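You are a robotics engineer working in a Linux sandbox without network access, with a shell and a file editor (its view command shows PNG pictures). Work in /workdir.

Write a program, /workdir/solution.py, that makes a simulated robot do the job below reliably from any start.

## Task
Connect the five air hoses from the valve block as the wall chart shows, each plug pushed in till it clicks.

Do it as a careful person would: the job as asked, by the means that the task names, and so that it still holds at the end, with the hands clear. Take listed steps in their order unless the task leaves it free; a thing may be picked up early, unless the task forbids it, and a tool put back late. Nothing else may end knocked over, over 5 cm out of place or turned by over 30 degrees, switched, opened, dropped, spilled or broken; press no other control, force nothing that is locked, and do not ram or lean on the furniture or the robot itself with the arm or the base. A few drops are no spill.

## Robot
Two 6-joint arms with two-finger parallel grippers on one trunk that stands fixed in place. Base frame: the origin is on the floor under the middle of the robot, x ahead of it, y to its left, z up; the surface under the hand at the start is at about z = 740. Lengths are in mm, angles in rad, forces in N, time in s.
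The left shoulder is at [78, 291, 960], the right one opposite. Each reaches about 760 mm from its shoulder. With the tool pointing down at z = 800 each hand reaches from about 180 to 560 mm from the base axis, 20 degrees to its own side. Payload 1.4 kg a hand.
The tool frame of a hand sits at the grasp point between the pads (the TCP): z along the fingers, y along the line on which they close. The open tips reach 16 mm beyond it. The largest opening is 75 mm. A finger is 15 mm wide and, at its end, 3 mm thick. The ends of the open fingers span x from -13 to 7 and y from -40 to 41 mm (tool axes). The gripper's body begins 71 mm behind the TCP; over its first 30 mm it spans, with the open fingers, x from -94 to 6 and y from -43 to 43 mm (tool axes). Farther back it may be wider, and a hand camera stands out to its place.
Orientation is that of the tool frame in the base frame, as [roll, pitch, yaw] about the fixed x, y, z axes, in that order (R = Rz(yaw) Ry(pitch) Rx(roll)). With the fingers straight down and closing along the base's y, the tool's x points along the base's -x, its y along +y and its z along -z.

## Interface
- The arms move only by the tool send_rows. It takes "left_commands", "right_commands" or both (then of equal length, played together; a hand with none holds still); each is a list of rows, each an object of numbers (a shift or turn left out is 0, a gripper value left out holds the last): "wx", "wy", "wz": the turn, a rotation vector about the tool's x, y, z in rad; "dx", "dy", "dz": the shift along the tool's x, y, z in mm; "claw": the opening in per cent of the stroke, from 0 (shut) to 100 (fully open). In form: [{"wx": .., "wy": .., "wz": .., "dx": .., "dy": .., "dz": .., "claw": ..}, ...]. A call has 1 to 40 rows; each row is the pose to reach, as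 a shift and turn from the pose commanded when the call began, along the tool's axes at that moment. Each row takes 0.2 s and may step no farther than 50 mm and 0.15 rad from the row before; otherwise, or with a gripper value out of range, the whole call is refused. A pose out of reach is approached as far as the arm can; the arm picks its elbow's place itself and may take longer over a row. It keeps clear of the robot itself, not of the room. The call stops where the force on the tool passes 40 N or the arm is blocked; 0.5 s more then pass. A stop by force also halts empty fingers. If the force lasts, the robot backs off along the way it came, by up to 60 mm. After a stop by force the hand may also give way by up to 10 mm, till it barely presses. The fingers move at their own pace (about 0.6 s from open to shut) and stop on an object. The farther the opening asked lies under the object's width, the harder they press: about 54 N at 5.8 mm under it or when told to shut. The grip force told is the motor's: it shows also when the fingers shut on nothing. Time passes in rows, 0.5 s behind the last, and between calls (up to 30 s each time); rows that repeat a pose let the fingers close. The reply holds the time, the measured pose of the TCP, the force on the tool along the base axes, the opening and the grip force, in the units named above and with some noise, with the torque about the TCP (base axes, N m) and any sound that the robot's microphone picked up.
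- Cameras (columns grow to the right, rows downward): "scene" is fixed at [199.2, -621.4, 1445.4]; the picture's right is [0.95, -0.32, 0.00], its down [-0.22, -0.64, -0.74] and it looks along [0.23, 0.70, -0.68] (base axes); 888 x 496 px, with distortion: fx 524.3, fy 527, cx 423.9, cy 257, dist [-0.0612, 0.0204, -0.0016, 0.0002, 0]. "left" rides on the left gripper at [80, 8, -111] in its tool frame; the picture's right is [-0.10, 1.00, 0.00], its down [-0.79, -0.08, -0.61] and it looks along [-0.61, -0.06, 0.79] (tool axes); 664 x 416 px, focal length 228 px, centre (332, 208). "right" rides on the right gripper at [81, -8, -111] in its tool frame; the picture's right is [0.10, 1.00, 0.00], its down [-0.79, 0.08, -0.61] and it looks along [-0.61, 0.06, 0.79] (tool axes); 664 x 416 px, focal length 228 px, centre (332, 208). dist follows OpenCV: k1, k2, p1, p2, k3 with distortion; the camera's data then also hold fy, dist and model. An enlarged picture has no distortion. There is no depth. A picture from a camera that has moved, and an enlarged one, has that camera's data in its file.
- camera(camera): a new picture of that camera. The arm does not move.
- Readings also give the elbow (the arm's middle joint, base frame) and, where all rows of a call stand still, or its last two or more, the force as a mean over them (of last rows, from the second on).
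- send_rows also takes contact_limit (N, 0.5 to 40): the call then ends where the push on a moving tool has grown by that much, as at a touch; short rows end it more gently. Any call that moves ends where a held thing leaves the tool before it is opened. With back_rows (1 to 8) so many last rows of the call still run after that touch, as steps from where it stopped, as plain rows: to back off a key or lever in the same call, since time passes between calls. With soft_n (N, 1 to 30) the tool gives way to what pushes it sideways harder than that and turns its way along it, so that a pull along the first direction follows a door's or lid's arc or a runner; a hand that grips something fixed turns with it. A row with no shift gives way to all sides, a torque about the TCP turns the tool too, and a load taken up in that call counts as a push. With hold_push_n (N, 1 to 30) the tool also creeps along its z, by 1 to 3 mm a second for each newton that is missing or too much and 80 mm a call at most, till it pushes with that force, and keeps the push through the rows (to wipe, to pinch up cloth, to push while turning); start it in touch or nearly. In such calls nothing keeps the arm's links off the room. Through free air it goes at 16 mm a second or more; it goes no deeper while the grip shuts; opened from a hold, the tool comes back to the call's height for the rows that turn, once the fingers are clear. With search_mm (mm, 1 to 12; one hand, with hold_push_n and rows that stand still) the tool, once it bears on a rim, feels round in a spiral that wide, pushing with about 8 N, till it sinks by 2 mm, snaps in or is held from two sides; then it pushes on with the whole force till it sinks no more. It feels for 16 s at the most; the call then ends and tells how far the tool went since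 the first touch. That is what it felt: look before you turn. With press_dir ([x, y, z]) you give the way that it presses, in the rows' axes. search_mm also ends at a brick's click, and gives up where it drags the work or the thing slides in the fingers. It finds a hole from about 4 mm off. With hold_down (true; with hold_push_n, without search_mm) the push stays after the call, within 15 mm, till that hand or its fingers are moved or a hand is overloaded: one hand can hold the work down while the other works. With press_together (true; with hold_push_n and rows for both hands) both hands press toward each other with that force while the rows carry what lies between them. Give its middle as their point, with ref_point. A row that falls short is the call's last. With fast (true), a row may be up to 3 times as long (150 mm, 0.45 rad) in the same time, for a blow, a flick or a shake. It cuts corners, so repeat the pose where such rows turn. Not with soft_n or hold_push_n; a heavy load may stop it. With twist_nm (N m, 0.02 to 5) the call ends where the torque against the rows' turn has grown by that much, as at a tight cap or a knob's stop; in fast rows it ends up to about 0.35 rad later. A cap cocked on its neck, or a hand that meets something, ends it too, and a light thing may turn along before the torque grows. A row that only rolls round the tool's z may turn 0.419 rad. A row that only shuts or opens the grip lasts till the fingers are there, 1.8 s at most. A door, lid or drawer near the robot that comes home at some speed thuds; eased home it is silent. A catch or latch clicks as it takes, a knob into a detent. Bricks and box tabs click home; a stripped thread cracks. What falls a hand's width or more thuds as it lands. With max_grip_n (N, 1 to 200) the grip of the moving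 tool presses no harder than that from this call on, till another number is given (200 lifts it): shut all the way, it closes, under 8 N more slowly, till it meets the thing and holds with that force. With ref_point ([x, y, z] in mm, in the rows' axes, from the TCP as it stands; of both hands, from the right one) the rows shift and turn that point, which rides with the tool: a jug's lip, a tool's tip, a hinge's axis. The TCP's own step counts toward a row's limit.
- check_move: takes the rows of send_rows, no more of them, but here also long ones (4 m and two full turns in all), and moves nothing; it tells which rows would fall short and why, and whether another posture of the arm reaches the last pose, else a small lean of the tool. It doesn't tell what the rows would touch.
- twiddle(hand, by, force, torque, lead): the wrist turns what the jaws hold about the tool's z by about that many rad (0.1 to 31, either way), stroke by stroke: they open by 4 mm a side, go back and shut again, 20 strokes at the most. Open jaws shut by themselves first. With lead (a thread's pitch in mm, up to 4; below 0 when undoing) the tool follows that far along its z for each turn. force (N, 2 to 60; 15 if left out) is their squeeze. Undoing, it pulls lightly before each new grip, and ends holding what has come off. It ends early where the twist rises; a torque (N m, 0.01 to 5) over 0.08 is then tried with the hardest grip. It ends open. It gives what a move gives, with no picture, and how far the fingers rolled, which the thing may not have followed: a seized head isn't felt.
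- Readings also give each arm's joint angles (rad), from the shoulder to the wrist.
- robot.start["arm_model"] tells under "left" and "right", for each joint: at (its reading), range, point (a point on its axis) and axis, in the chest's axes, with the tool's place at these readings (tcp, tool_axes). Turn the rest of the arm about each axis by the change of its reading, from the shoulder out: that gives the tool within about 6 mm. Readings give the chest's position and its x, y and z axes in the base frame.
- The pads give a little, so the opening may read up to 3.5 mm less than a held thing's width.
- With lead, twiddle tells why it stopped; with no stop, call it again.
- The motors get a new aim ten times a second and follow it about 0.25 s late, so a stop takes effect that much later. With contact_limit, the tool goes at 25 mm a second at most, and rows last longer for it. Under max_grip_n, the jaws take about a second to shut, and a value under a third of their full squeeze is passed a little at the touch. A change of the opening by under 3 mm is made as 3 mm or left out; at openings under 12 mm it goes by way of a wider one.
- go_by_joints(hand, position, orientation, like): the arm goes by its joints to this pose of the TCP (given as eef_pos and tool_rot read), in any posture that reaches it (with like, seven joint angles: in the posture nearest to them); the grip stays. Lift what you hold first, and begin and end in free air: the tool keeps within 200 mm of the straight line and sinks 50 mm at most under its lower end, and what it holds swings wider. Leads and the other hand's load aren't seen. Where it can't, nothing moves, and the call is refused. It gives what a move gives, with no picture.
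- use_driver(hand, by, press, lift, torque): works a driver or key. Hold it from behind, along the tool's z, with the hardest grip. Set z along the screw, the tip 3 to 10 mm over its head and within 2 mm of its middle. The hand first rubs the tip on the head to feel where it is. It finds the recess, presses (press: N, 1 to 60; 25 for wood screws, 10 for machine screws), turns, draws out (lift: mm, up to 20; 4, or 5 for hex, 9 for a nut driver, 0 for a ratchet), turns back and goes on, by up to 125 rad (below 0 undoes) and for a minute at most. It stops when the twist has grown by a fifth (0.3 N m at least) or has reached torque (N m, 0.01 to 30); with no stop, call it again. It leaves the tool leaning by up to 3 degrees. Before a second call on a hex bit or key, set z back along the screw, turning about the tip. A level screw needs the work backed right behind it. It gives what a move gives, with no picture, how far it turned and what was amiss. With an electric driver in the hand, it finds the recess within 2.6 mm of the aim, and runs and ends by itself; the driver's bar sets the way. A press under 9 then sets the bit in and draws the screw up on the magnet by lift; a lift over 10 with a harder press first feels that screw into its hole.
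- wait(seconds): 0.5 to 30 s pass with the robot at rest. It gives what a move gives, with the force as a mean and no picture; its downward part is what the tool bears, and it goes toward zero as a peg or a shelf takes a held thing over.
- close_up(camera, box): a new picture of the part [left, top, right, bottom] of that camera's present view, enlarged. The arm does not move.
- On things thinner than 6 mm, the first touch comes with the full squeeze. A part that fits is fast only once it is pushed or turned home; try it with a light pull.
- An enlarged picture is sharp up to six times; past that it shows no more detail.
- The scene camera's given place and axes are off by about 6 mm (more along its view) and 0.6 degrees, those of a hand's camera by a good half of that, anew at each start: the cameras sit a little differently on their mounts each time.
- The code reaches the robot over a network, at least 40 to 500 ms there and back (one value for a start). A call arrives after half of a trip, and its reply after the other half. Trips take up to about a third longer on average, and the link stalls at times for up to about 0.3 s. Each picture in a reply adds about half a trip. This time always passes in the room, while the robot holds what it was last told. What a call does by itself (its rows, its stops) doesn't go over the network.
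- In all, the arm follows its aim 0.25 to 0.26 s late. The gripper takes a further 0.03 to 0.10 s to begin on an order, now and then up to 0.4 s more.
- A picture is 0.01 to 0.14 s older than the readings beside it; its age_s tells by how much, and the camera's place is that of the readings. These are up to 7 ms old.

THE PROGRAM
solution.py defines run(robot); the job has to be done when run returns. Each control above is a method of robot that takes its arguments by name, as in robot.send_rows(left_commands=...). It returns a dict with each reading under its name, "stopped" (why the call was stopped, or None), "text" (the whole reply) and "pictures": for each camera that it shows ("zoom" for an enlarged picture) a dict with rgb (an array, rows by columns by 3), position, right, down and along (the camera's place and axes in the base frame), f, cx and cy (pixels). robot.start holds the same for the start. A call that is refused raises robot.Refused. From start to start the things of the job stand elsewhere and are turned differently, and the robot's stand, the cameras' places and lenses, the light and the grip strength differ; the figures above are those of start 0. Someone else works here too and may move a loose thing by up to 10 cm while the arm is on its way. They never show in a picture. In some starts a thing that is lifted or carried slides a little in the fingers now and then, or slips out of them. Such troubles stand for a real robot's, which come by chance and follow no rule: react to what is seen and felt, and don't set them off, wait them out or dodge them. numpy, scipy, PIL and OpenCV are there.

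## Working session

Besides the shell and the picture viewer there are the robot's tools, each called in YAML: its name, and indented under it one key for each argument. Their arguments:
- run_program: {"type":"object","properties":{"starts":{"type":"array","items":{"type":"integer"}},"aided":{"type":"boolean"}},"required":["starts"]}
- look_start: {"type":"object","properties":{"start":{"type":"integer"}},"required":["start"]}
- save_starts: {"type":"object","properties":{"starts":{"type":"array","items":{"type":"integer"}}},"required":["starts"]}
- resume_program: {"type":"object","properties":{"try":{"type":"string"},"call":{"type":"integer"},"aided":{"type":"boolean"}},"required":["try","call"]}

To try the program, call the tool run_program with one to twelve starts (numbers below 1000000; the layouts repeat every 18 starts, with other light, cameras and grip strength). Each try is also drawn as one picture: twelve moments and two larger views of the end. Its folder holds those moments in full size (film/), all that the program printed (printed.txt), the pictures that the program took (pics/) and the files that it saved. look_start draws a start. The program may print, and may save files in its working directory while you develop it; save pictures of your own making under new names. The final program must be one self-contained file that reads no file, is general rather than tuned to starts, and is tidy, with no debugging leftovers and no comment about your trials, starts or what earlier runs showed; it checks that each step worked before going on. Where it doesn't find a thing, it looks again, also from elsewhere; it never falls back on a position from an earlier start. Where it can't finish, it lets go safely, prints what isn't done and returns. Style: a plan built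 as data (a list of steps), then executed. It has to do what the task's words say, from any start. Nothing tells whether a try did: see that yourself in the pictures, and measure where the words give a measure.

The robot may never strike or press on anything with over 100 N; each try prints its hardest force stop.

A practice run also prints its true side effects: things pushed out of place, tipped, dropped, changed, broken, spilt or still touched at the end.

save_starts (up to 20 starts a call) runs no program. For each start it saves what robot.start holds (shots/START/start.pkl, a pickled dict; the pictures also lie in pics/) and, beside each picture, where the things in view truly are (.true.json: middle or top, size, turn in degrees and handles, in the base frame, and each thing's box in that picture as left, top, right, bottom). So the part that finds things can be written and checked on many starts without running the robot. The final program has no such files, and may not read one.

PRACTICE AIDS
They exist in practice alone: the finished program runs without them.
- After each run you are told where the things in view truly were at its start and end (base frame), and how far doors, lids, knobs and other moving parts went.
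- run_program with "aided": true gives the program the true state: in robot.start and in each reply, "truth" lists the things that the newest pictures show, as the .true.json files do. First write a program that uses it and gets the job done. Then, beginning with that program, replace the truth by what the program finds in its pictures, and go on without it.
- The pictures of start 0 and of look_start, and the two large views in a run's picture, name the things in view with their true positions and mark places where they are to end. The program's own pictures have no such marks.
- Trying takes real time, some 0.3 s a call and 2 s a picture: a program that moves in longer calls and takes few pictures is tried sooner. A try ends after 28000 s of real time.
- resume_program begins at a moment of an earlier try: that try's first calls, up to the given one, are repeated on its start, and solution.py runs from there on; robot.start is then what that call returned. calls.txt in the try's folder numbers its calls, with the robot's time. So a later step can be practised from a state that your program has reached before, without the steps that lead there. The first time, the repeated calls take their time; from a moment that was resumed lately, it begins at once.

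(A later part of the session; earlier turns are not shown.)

run_program:
  starts: [1008,1009,1010,1011,1012,1013,1014,1015,1019,1020,1021,1025]

```text
start 1008: the program ran to its end; ended at 955 s after 719 calls; force stops 0; side effects: none; picture: runs/037_start1008/film.png
truly, at the start (base frame, mm): yellow air hose middle [296.0, 182.0, 743.0]; yellow hose plug middle [312.0, 407.0, 747.0], turned 175.0 degrees; yellow hose plug middle [276.0, -43.0, 747.0], turned -5.0 degrees; blue air hose middle [396.0, 11.0, 743.0]; blue hose plug middle [392.0, 236.0, 747.0], turned -179.0 degrees; blue hose plug middle [396.0, -215.0, 747.0], turned 0.0 degrees; green air hose middle [184.0, 46.0, 743.0]; green hose plug middle [179.0, 272.0, 747.0], turned -179.0 degrees; green hose plug middle [184.0, -179.0, 747.0], turned 1.0 degrees; red air hose middle [263.0, 63.0, 743.0]; red hose plug middle [270.0, 288.0, 747.0], turned 178.0 degrees; red hose plug middle [251.0, -162.0, 747.0], turned -3.0 degrees; white air hose middle [351.0, -45.0, 743.0]; white hose plug middle [358.0, 180.0, 747.0], turned 178.0 degrees; white hose plug middle [340.0, -271.0, 747.0], turned -2.0 degrees
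truly, at the end (base frame, mm): yellow air hose middle [333.0, 21.0, 758.0]; yellow hose plug middle [435.0, 122.0, 782.0], turned -84.0 degrees; yellow hose plug middle [435.0, -100.0, 782.0], turned -91.0 degrees; blue air hose middle [385.0, 196.0, 763.0]; blue hose plug middle [435.0, 350.0, 782.0], turned -90.0 degrees; blue hose plug middle [435.0, 86.0, 782.0], turned 92.0 degrees; green air hose middle [345.0, -100.0, 774.0]; green hose plug middle [435.0, 50.0, 782.0], turned 92.0 degrees; green hose plug middle [435.0, -256.0, 782.0], turned 89.0 degrees; red air hose middle [327.0, 118.0, 760.0]; red hose plug middle [435.0, 220.0, 782.0], turned -92.0 degrees; red hose plug middle [435.0, 14.0, 782.0], turned -88.0 degrees; white air hose middle [365.0, -118.0, 788.0]; white hose plug middle [435.0, -22.0, 782.0], turned 91.0 degrees; white hose plug middle [435.0, -178.0, 782.0], turned -87.0 degrees; scrap tray middle [355.0, -450.0, 751.0], turned -90.0 degrees
All five hoses are connected as the chart shows.

start 1009: the program ran to its end; ended at 847 s after 625 calls; force stops 0; side effects: none; picture: runs/037_start1009/film.png
truly, at the start (base frame, mm): yellow air hose middle [375.0, -149.0, 744.0]; yellow hose plug middle [331.0, 71.0, 747.0], turned 11.0 degrees; yellow hose plug middle [416.0, -370.0, 747.0], turned -172.0 degrees; blue air hose middle [383.0, -56.0, 743.0]; blue hose plug middle [420.0, 165.0, 747.0], turned 176.0 degrees; blue hose plug middle [338.0, -276.0, 747.0], turned -6.0 degrees; green air hose middle [264.0, 48.0, 743.0]; green hose plug middle [292.0, 272.0, 747.0], turned 172.0 degrees; green hose plug middle [231.0, -175.0, 747.0], turned -8.0 degrees; red air hose middle [299.0, -114.0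, 743.0]; red hose plug middle [291.0, 111.0, 747.0], turned -178.0 degrees; red hose plug middle [303.0, -340.0, 747.0], turned 1.0 degrees; white air hose middle [391.0, -6.0, 744.0]; white hose plug middle [369.0, 216.0, 747.0], turned 4.0 degrees; white hose plug middle [414.0, -226.0, 747.0], turned 179.0 degrees
truly, at the end (base frame, mm): yellow air hose middle [385.0, -112.0, 759.0]; yellow hose plug middle [485.0, 22.0, 782.0], turned 90.0 degrees; yellow hose plug middle [485.0, -200.0, 782.0], turned -90.0 degrees; blue air hose middle [392.0, 105.0, 764.0]; blue hose plug middle [485.0, 250.0, 782.0], turned 90.0 degrees; blue hose plug middle [485.0, -14.0, 782.0], turned 90.0 degrees; green air hose middle [397.0, -201.0, 796.0]; green hose plug middle [485.0, -50.0, 782.0], turned 93.0 degrees; green hose plug middle [486.0, -356.0, 782.0], turned -92.0 degrees; red air hose middle [376.0, 17.0, 761.0]; red hose plug middle [485.0, 120.0, 782.0], turned -89.0 degrees; red hose plug middle [485.0, -86.0, 782.0], turned 88.0 degrees; white air hose middle [389.0, -185.0, 782.0]; white hose plug middle [486.0, -122.0, 782.0], turned -92.0 degrees; white hose plug middle [486.0, -278.0, 782.0], turned 90.0 degrees; scrap tray middle [405.0, -550.0, 751.0], turned -90.0 degrees
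All five hoses are connected as the chart shows.

start 1010: the program ran to its end; ended at 873 s after 616 calls; force stops 0; side effects: none; picture: runs/037_start1010/film.png
truly, at the start (base frame, mm): yellow air hose middle [310.0, 165.0, 743.0]; yellow hose plug middle [305.0, 390.0, 747.0], turned -179.0 degrees; yellow hose plug middle [310.0, -61.0, 747.0], turned 1.0 degrees; blue air hose middle [355.0, -27.0, 743.0]; blue hose plug middle [402.0, 194.0, 747.0], turned 167.0 degrees; blue hose plug middle [303.0, -246.0, 747.0], turned -13.0 degrees; green air hose middle [222.0, -36.0, 743.0]; green hose plug middle [210.0, 189.0, 747.0], turned -178.0 degrees; green hose plug middle [229.0, -261.0, 747.0], turned 2.0 degrees; red air hose middle [328.0, 177.0, 744.0]; red hose plug middle [382.0, 396.0, 747.0], turned 165.0 degrees; red hose plug middle [267.0, -40.0, 747.0], turned -16.0 degrees; white air hose middle [415.0, 90.0, 743.0]; white hose plug middle [417.0, 316.0, 747.0], turned 179.0 degrees; white hose plug middle [409.0, -135.0, 747.0], turned -1.0 degrees
truly, at the end (base frame, mm): yellow air hose middle [333.0, 25.0, 762.0]; yellow hose plug middle [435.0, 122.0, 782.0], turned 92.0 degrees; yellow hose plug middle [435.0, -100.0, 782.0], turned -89.0 degrees; blue air hose middle [340.0, 206.0, 764.0]; blue hose plug middle [435.0, 350.0, 782.0], turned -89.0 degrees; blue hose plug middle [435.0, 86.0, 782.0], turned 88.0 degrees; green air hose middle [347.0, -103.0, 763.0]; green hose plug middle [435.0, 50.0, 782.0], turned 90.0 degrees; green hose plug middle [436.0, -256.0, 782.0], turned 90.0 degrees; red air hose middle [327.0, 115.0, 759.0]; red hose plug middle [435.0, 220.0, 782.0], turned 84.0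 degrees; red hose plug middle [435.0, 14.0, 782.0], turned -90.0 degrees; white air hose middle [390.0, -52.0, 757.0]; white hose plug middle [435.0, -22.0, 782.0], turned 87.0 degrees; white hose plug middle [435.0, -178.0, 782.0], turned -91.0 degrees; scrap tray middle [355.0, -450.0, 751.0], turned -90.0 degrees
All five hoses are connected as the chart shows.

start 1011: the program ran to its end; ended at 967 s after 665 calls; force stops 0; side effects: none; picture: runs/037_start1011/film.png
truly, at the start (base frame, mm): yellow air hose middle [398.0, 48.0, 743.0]; yellow hose plug middle [398.0, 274.0, 747.0], turned 180.0 degrees; yellow hose plug middle [420.0, -176.0, 747.0], turned 13.0 degrees; blue air hose middle [417.0, -39.0, 745.0]; blue hose plug middle [271.0, 89.0, 747.0], turned -107.0 degrees; blue hose plug middle [428.0, -243.0, 747.0], turned -13.0 degrees; green air hose middle [332.0, 135.0, 743.0]; green hose plug middle [327.0, 360.0, 747.0], turned -179.0 degrees; green hose plug middle [332.0, -91.0, 747.0], turned 0.0 degrees; red air hose middle [376.0, -75.0, 743.0]; red hose plug middle [373.0, 151.0, 747.0], turned -180.0 degrees; red hose plug middle [374.0, -300.0, 747.0], turned 0.0 degrees; white air hose middle [450.0, 79.0, 743.0]; white hose plug middle [494.0, 299.0, 747.0], turned 169.0 degrees; white hose plug middle [428.0, -145.0, 747.0], turned 1.0 degrees; scrap tray middle [455.0, -450.0, 751.0], turned -90.0 degrees
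truly, at the end (base frame, mm): yellow air hose middle [428.0, 13.0, 759.0]; yellow hose plug middle [535.0, 122.0, 782.0], turned 92.0 degrees; yellow hose plug middle [535.0, -100.0, 782.0], turned 85.0 degrees; blue air hose middle [465.0, 231.0, 767.0]; blue hose plug middle [535.0, 350.0, 782.0], turned -90.0 degrees; blue hose plug middle [535.0, 86.0, 782.0], turned 91.0 degrees; green air hose middle [447.0, -104.0, 766.0]; green hose plug middle [535.0, 50.0, 782.0], turned 92.0 degrees; green hose plug middle [536.0, -256.0, 782.0], turned -91.0 degrees; red air hose middle [433.0, 104.0, 763.0]; red hose plug middle [535.0, 220.0, 782.0], turned -90.0 degrees; red hose plug middle [535.0, 14.0, 782.0], turned 88.0 degrees; white air hose middle [463.0, -63.0, 756.0]; white hose plug middle [535.0, -22.0, 782.0], turned 90.0 degrees; white hose plug middle [535.0, -178.0, 782.0], turned -91.0 degrees; scrap tray middle [455.0, -450.0, 751.0], turned -90.0 degrees
Setback: the green plug cannot be pushed as it lies in the fingers.
All five hoses are connected as the chart shows.

start 1012: the program ran to its end; ended at 916 s after 669 calls; force stops 0; side effects: none; picture: runs/037_start1012/film.png
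truly, at the start (base frame, mm): yellow air hose middle [330.0, -21.0, 743.0]; yellow hose plug middle [300.0, 203.0, 747.0], turned -173.0 degrees; yellow hose plug middle [356.0, -245.0, 747.0], turned 7.0 degrees; blue air hose middle [404.0, -75.0, 745.0]; blue hose plug middle [343.0, 142.0, 747.0], turned -166.0 degrees; blue hose plug middle [458.0, -294.0, 747.0], turned 15.0 degrees; green air hose middle [243.0, -144.0, 743.0]; green hose plug middle [242.0, 82.0, 747.0], turned 180.0 degrees; green hose plug middle [240.0, -369.0, 747.0], turned 0.0 degrees; red air hose middle [348.0, -11.0, 744.0]; red hose plug middle [400.0, 208.0, 747.0], turned 169.0 degrees; red hose plug middle [294.0, -230.0, 747.0], turned -11.0 degrees; white air hose middle [437.0, -8.0, 743.0]; white hose plug middle [460.0, 216.0, 747.0], turned 173.0 degrees; white hose plug middle [404.0, -232.0, 747.0], turned -7.0 degrees; scrap tray middle [405.0, -600.0, 751.0], turned -90.0 degrees
truly, at the end (base frame, mm): yellow air hose middle [384.0, -129.0, 762.0]; yellow hose plug middle [485.0, -28.0, 782.0], turned 101.0 degrees; yellow hose plug middle [485.0, -250.0, 782.0], turned -90.0 degrees; blue air hose middle [422.0, 32.0, 764.0]; blue hose plug middle [485.0, 200.0, 782.0], turned -89.0 degrees; blue hose plug middle [485.0, -64.0, 782.0], turned 90.0 degrees; green air hose middle [397.0, -253.0, 764.0]; green hose plug middle [485.0, -100.0, 782.0], turned 94.0 degrees; green hose plug middle [485.0, -406.0, 782.0], turned 97.0 degrees; red air hose middle [375.0, -35.0, 760.0]; red hose plug middle [485.0, 70.0, 782.0], turned 93.0 degrees; red hose plug middle [485.0, -136.0, 782.0], turned 89.0 degrees; white air hose middle [420.0, -189.0, 760.0]; white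 hose plug middle [486.0, -172.0, 782.0], turned 90.0 degrees; white hose plug middle [486.0, -328.0, 782.0], turned 90.0 degrees; scrap tray middle [405.0, -600.0, 751.0], turned -90.0 degrees
Setback: something holds the right hand back.
All five hoses are connected as the chart shows.

start 1013: the program ran to its end; ended at 1001 s after 619 calls; force stops 0; side effects: none; picture: runs/037_start1013/film.png
truly, at the start (base frame, mm): yellow air hose middle [346.0, 116.0, 743.0]; yellow hose plug middle [333.0, 341.0, 747.0], turned -177.0 degrees; yellow hose plug middle [354.0, -110.0, 747.0], turned 3.0 degrees; blue air hose middle [422.0, 138.0, 743.0]; blue hose plug middle [409.0, 363.0, 747.0], turned -177.0 degrees; blue hose plug middle [432.0, -87.0, 747.0], turned 3.0 degrees; green air hose middle [292.0, -39.0, 743.0]; green hose plug middle [239.0, 181.0, 747.0], turned -171.0 degrees; green hose plug middle [344.0, -258.0, 747.0], turned 13.0 degrees; red air hose middle [280.0, 8.0, 744.0]; red hose plug middle [287.0, 233.0, 747.0], turned 178.0 degrees; red hose plug middle [267.0, -217.0, 747.0], turned -3.0 degrees; white air hose middle [396.0, 72.0, 743.0]; white hose plug middle [380.0, 297.0, 747.0], turned -177.0 degrees; white hose plug middle [406.0, -153.0, 747.0], turned 3.0 degrees
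truly, at the end (base frame, mm): yellow air hose middle [396.0, 32.0, 757.0]; yellow hose plug middle [485.0, 122.0, 782.0], turned 89.0 degrees; yellow hose plug middle [485.0, -100.0, 782.0], turned -90.0 degrees; blue air hose middle [390.0, 203.0, 761.0]; blue hose plug middle [485.0, 350.0, 782.0], turned 90.0 degrees; blue hose plug middle [485.0, 86.0, 782.0], turned 88.0 degrees; green air hose middle [398.0, -98.0, 762.0]; green hose plug middle [485.0, 50.0, 782.0], turned 93.0 degrees; green hose plug middle [486.0, -256.0, 782.0], turned 91.0 degrees; red air hose middle [375.0, 115.0, 761.0]; red hose plug middle [485.0, 220.0, 782.0], turned 85.0 degrees; red hose plug middle [485.0, 14.0, 782.0], turned 90.0 degrees; white air hose middle [370.0, -89.0, 766.0]; white hose plug middle [485.0, -22.0, 782.0], turned 91.0 degrees; white hose plug middle [485.0, -178.0, 782.0], turned 90.0 degrees; scrap tray middle [405.0, -450.0, 751.0], turned -90.0 degrees
All five hoses are connected as the chart shows.

start 1014: the program ran to its end; ended at 786 s after 618 calls; force stops 0; side effects: none; picture: runs/037_start1014/film.png
truly, at the start (base frame, mm): yellow air hose middle [447.0, -41.0, 743.0]; yellow hose plug middle [464.0, 183.0, 747.0], turned 175.0 degrees; yellow hose plug middle [426.0, -266.0, 747.0], turned -5.0 degrees; blue air hose middle [447.0, 147.0, 743.0]; blue hose plug middle [462.0, 372.0, 747.0], turned 176.0 degrees; blue hose plug middle [428.0, -78.0, 747.0], turned -4.0 degrees; green air hose middle [270.0, 181.0, 743.0]; green hose plug middle [305.0, 403.0, 747.0], turned 170.0 degrees; green hose plug middle [230.0, -41.0, 747.0], turned -10.0 degrees; red air hose middle [284.0, 98.0, 743.0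]; red hose plug middle [337.0, 317.0, 747.0], turned 166.0 degrees; red hose plug middle [226.0, -120.0, 747.0], turned -14.0 degrees; white air hose middle [348.0, 29.0, 743.0]; white hose plug middle [361.0, 254.0, 747.0], turned 176.0 degrees; white hose plug middle [330.0, -196.0, 747.0], turned -4.0 degrees
truly, at the end (base frame, mm): yellow air hose middle [381.0, -1.0, 760.0]; yellow hose plug middle [485.0, 122.0, 782.0], turned 90.0 degrees; yellow hose plug middle [485.0, -100.0, 782.0], turned -71.0 degrees; blue air hose middle [403.0, 187.0, 769.0]; blue hose plug middle [485.0, 350.0, 782.0], turned 91.0 degrees; blue hose plug middle [485.0, 86.0, 782.0], turned 84.0 degrees; green air hose middle [395.0, -102.0, 769.0]; green hose plug middle [485.0, 50.0, 782.0], turned 91.0 degrees; green hose plug middle [485.0, -256.0, 782.0], turned 90.0 degrees; red air hose middle [375.0, 115.0, 761.0]; red hose plug middle [485.0, 220.0, 782.0], turned 91.0 degrees; red hose plug middle [485.0, 14.0, 782.0], turned 87.0 degrees; white air hose middle [420.0, -35.0, 771.0]; white hose plug middle [485.0, -22.0, 782.0], turned 89.0 degrees; white hose plug middle [485.0, -178.0, 782.0], turned -90.0 degrees; scrap tray middle [405.0, -450.0, 751.0], turned -90.0 degrees
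All five hoses are connected as the chart shows.

start 1015: the program ran to its end; ended at 1108 s after 784 calls; force stops 0; side effects: none; picture: runs/037_start1015/film.png
truly, at the start (base frame, mm): yellow air hose middle [279.0, 140.0, 743.0]; yellow hose plug middle [269.0, 365.0, 747.0], turned -178.0 degrees; yellow hose plug middle [284.0, -86.0, 747.0], turned 2.0 degrees; blue air hose middle [376.0, 138.0, 743.0]; blue hose plug middle [338.0, 360.0, 747.0], turned -171.0 degrees; blue hose plug middle [410.0, -85.0, 747.0], turned 9.0 degrees; green air hose middle [210.0, -40.0, 743.0]; green hose plug middle [186.0, 182.0, 747.0], turned -177.0 degrees; green hose plug middle [230.0, -264.0, 747.0], turned 5.0 degrees; red air hose middle [213.0, 90.0, 744.0]; red hose plug middle [191.0, 310.0, 747.0], turned 6.0 degrees; red hose plug middle [235.0, -129.0, 747.0], turned 174.0 degrees; white air hose middle [346.0, 9.0, 743.0]; white hose plug middle [312.0, 232.0, 747.0], turned -172.0 degrees; white hose plug middle [376.0, -214.0, 747.0], turned 8.0 degrees
truly, at the end (base frame, mm): yellow air hose middle [330.0, 12.0, 757.0]; yellow hose plug middle [435.0, 122.0, 782.0], turned 89.0 degrees; yellow hose plug middle [435.0, -100.0, 782.0], turned -89.0 degrees; blue air hose middle [355.0, 192.0, 759.0]; blue hose plug middle [435.0, 350.0, 782.0], turned 90.0 degrees; blue hose plug middle [435.0, 86.0, 782.0], turned 89.0 degrees; green air hose middle [348.0, -107.0, 766.0]; green hose plug middle [435.0, 50.0, 782.0], turned 92.0 degrees; green hose plug middle [435.0, -256.0, 782.0], turned 94.0 degrees; red air hose middle [325.0, 118.0, 760.0]; red hose plug middle [435.0, 220.0, 782.0], turned -91.0 degrees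; red hose plug middle [435.0, 14.0, 782.0], turned 93.0 degrees; white air hose middle [380.0, -38.0, 762.0]; white hose plug middle [435.0, -22.0, 782.0], turned 86.0 degrees; white hose plug middle [435.0, -178.0, 782.0], turned -91.0 degrees; scrap tray middle [355.0, -450.0, 751.0], turned -90.0 degrees
Setback: something holds the right hand back.
Setback: something holds the right hand back.
Setback: the white plug lies askew in the fingers.
Setback: something holds the right hand back.
Setback: something holds the right hand back.
All five hoses are connected as the chart shows.

start 1019: the program ran to its end; ended at 791 s after 609 calls; force stops 0; side effects: none; picture: runs/037_start1019/film.png
truly, at the start (base frame, mm): yellow air hose middle [345.0, -42.0, 743.0]; yellow hose plug middle [343.0, 183.0, 747.0], turned -180.0 degrees; yellow hose plug middle [343.0, -267.0, 747.0], turned 0.0 degrees; blue air hose middle [439.0, -62.0, 743.0]; blue hose plug middle [421.0, 162.0, 747.0], turned 177.0 degrees; blue hose plug middle [455.0, -287.0, 747.0], turned 4.0 degrees; green air hose middle [223.0, 2.0, 743.0]; green hose plug middle [220.0, 227.0, 747.0], turned -180.0 degrees; green hose plug middle [220.0, -224.0, 747.0], turned 0.0 degrees; red air hose middle [441.0, 83.0, 743.0]; red hose plug middle [414.0, 306.0, 747.0], turned -173.0 degrees; red hose plug middle [464.0, -142.0, 747.0], turned 6.0 degrees; white air hose middle [393.0, -56.0, 743.0]; white hose plug middle [387.0, 169.0, 747.0], turned -179.0 degrees; white hose plug middle [395.0, -282.0, 747.0], turned 1.0 degrees; green board pack middle [225.0, 540.0, 750.0], turned -86.0 degrees
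truly, at the end (base frame, mm): yellow air hose middle [377.0, -88.0, 762.0]; yellow hose plug middle [485.0, 22.0, 782.0], turned 91.0 degrees; yellow hose plug middle [485.0, -200.0, 782.0], turned 88.0 degrees; blue air hose middle [414.0, 96.0, 762.0]; blue hose plug middle [485.0, 250.0, 782.0], turned -90.0 degrees; blue hose plug middle [485.0, -14.0, 782.0], turned 92.0 degrees; green air hose middle [394.0, -203.0, 771.0]; green hose plug middle [485.0, -50.0, 782.0], turned 91.0 degrees; green hose plug middle [485.0, -356.0, 782.0], turned 90.0 degrees; red air hose middle [380.0, 26.0, 757.0]; red hose plug middle [485.0, 120.0, 782.0], turned 17.0 degrees; red hose plug middle [485.0, -86.0, 782.0], turned 91.0 degrees; white air hose middle [370.0, -195.0, 761.0]; white hose plug middle [485.0, -122.0, 782.0], turned 94.0 degrees; white hose plug middle [485.0, -278.0, 782.0], turned 90.0 degrees; scrap tray middle [405.0, -550.0, 751.0], turned -90.0 degrees
All five hoses are connected as the chart shows.

start 1020: the program ran to its end; ended at 885 s after 603 calls; force stops 0; side effects: none; picture: runs/037_start1020/film.png
truly, at the start (base frame, mm): yellow air hose middle [299.0, 24.0, 743.0]; yellow hose plug middle [271.0, 248.0, 747.0], turned -171.0 degrees; yellow hose plug middle [345.0, -196.0, 747.0], turned 17.0 degrees; blue air hose middle [457.0, -36.0, 743.0]; blue hose plug middle [463.0, 189.0, 747.0], turned 178.0 degrees; blue hose plug middle [446.0, -262.0, 747.0], turned -2.0 degrees; green air hose middle [229.0, -138.0, 743.0]; green hose plug middle [235.0, 87.0, 747.0], turned 178.0 degrees; green hose plug middle [218.0, -364.0, 747.0], turned -2.0 degrees; red air hose middle [359.0, 35.0,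 745.0]; red hose plug middle [417.0, 252.0, 747.0], turned -14.0 degrees; red hose plug middle [303.0, -183.0, 747.0], turned 159.0 degrees; white air hose middle [364.0, -85.0, 743.0]; white hose plug middle [366.0, 140.0, 747.0], turned 177.0 degrees; white hose plug middle [357.0, -310.0, 747.0], turned -1.0 degrees
truly, at the end (base frame, mm): yellow air hose middle [378.0, -86.0, 763.0]; yellow hose plug middle [485.0, 22.0, 782.0], turned -89.0 degrees; yellow hose plug middle [485.0, -200.0, 782.0], turned -93.0 degrees; blue air hose middle [390.0, 109.0, 760.0]; blue hose plug middle [485.0, 250.0, 782.0], turned -77.0 degrees; blue hose plug middle [485.0, -14.0, 782.0], turned 91.0 degrees; green air hose middle [396.0, -202.0, 767.0]; green hose plug middle [485.0, -50.0, 782.0], turned 88.0 degrees; green hose plug middle [485.0, -356.0, 782.0], turned 92.0 degrees; red air hose middle [377.0, 10.0, 758.0]; red hose plug middle [485.0, 120.0, 782.0], turned -93.0 degrees; red hose plug middle [485.0, -86.0, 782.0], turned -86.0 degrees; white air hose middle [431.0, -202.0, 777.0]; white hose plug middle [485.0, -122.0, 782.0], turned 87.0 degrees; white hose plug middle [485.0, -278.0, 782.0], turned -91.0 degrees; scrap tray middle [405.0, -550.0, 751.0], turned -90.0 degrees
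Setback: the white plug cannot be pushed as it lies in the fingers.
All five hoses are connected as the chart shows.

start 1021: the program ran to its end; ended at 840 s after 630 calls; force stops 0; side effects: none; picture: runs/037_start1021/film.png
truly, at the start (base frame, mm): yellow air hose middle [358.0, 20.0, 743.0]; yellow hose plug middle [376.0, 241.0, 747.0], turned -176.0 degrees; yellow hose plug middle [336.0, -203.0, 747.0], turned -5.0 degrees; blue air hose middle [438.0, -135.0, 743.0]; blue hose plug middle [461.0, 90.0, 747.0], turned 174.0 degrees; blue hose plug middle [411.0, -359.0, 747.0], turned -7.0 degrees; green air hose middle [279.0, -139.0, 743.0]; green hose plug middle [227.0, 81.0, 747.0], turned -168.0 degrees; green hose plug middle [321.0, -360.0, 747.0], turned 8.0 degrees; red air hose middle [297.0, -47.0, 744.0]; red hose plug middle [313.0, 176.0, 747.0], turned 179.0 degrees; red hose plug middle [220.0, -252.0, 747.0], turned -35.0 degrees; white air hose middle [367.0, 24.0, 744.0]; white hose plug middle [332.0, 247.0, 747.0], turned -177.0 degrees; white hose plug middle [404.0, -199.0, 747.0], turned 9.0 degrees; scrap tray middle [405.0, -550.0, 751.0], turned -90.0 degrees
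truly, at the end (base frame, mm): yellow air hose middle [382.0, -70.0, 766.0]; yellow hose plug middle [485.0, 22.0, 782.0], turned 89.0 degrees; yellow hose plug middle [485.0, -200.0, 782.0], turned 90.0 degrees; blue air hose middle [434.0, 94.0, 763.0]; blue hose plug middle [485.0, 250.0, 782.0], turned -90.0 degrees; blue hose plug middle [485.0, -14.0, 782.0], turned 90.0 degrees; green air hose middle [394.0, -202.0, 775.0]; green hose plug middle [485.0, -50.0, 782.0], turned 87.0 degrees; green hose plug middle [485.0, -356.0, 782.0], turned 89.0 degrees; red air hose middle [375.0, 15.0, 761.0]; red hose plug middle [485.0, 120.0, 782.0], turned 83.0 degrees; red hose plug middle [485.0, -86.0, 782.0], turned 89.0 degrees; white air hose middle [398.0, -184.0, 764.0]; white hose plug middle [485.0, -122.0, 782.0], turned 32.0 degrees; white hose plug middle [485.0, -278.0, 782.0], turned -91.0 degrees; scrap tray middle [405.0, -550.0, 751.0], turned -90.0 degrees
All five hoses are connected as the chart shows.

start 1025: the program ran to its end; ended at 916 s after 670 calls; force stops 0; side effects: none; picture: runs/037_start1025/film.png
truly, at the start (base frame, mm): yellow air hose middle [299.0, -93.0, 743.0]; yellow hose plug middle [315.0, 132.0, 747.0], turned 176.0 degrees; yellow hose plug middle [279.0, -318.0, 747.0], turned -5.0 degrees; blue air hose middle [383.0, -9.0, 743.0]; blue hose plug middle [375.0, 216.0, 747.0], turned -178.0 degrees; blue hose plug middle [387.0, -235.0, 747.0], turned 1.0 degrees; green air hose middle [275.0, 116.0, 743.0]; green hose plug middle [314.0, 338.0, 747.0], turned 169.0 degrees; green hose plug middle [230.0, -105.0, 747.0], turned -11.0 degrees; red air hose middle [219.0, 4.0,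 743.0]; red hose plug middle [250.0, 228.0, 747.0], turned 172.0 degrees; red hose plug middle [184.0, -218.0, 747.0], turned -9.0 degrees; white air hose middle [332.0, -26.0, 743.0]; white hose plug middle [338.0, 199.0, 747.0], turned 178.0 degrees; white hose plug middle [320.0, -252.0, 747.0], turned -2.0 degrees; scrap tray middle [355.0, -500.0, 751.0], turned -90.0 degrees
truly, at the end (base frame, mm): yellow air hose middle [329.0, -44.0, 759.0]; yellow hose plug middle [435.0, 72.0, 782.0], turned -93.0 degrees; yellow hose plug middle [435.0, -150.0, 782.0], turned 84.0 degrees; blue air hose middle [385.0, 138.0, 760.0]; blue hose plug middle [435.0, 300.0, 782.0], turned -90.0 degrees; blue hose plug middle [435.0, 36.0, 782.0], turned 88.0 degrees; green air hose middle [348.0, -159.0, 766.0]; green hose plug middle [435.0, 0.0, 782.0], turned 91.0 degrees; green hose plug middle [435.0, -306.0, 782.0], turned -91.0 degrees; red air hose middle [325.0, 64.0, 761.0]; red hose plug middle [435.0, 170.0, 782.0], turned 90.0 degrees; red hose plug middle [435.0, -36.0, 782.0], turned 85.0 degrees; white air hose middle [348.0, -117.0, 755.0]; white hose plug middle [435.0, -72.0, 782.0], turned 90.0 degrees; white hose plug middle [435.0, -228.0, 782.0], turned -91.0 degrees; scrap tray middle [355.0, -500.0, 751.0], turned -90.0 degrees
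All five hoses are connected as the chart shows.
```

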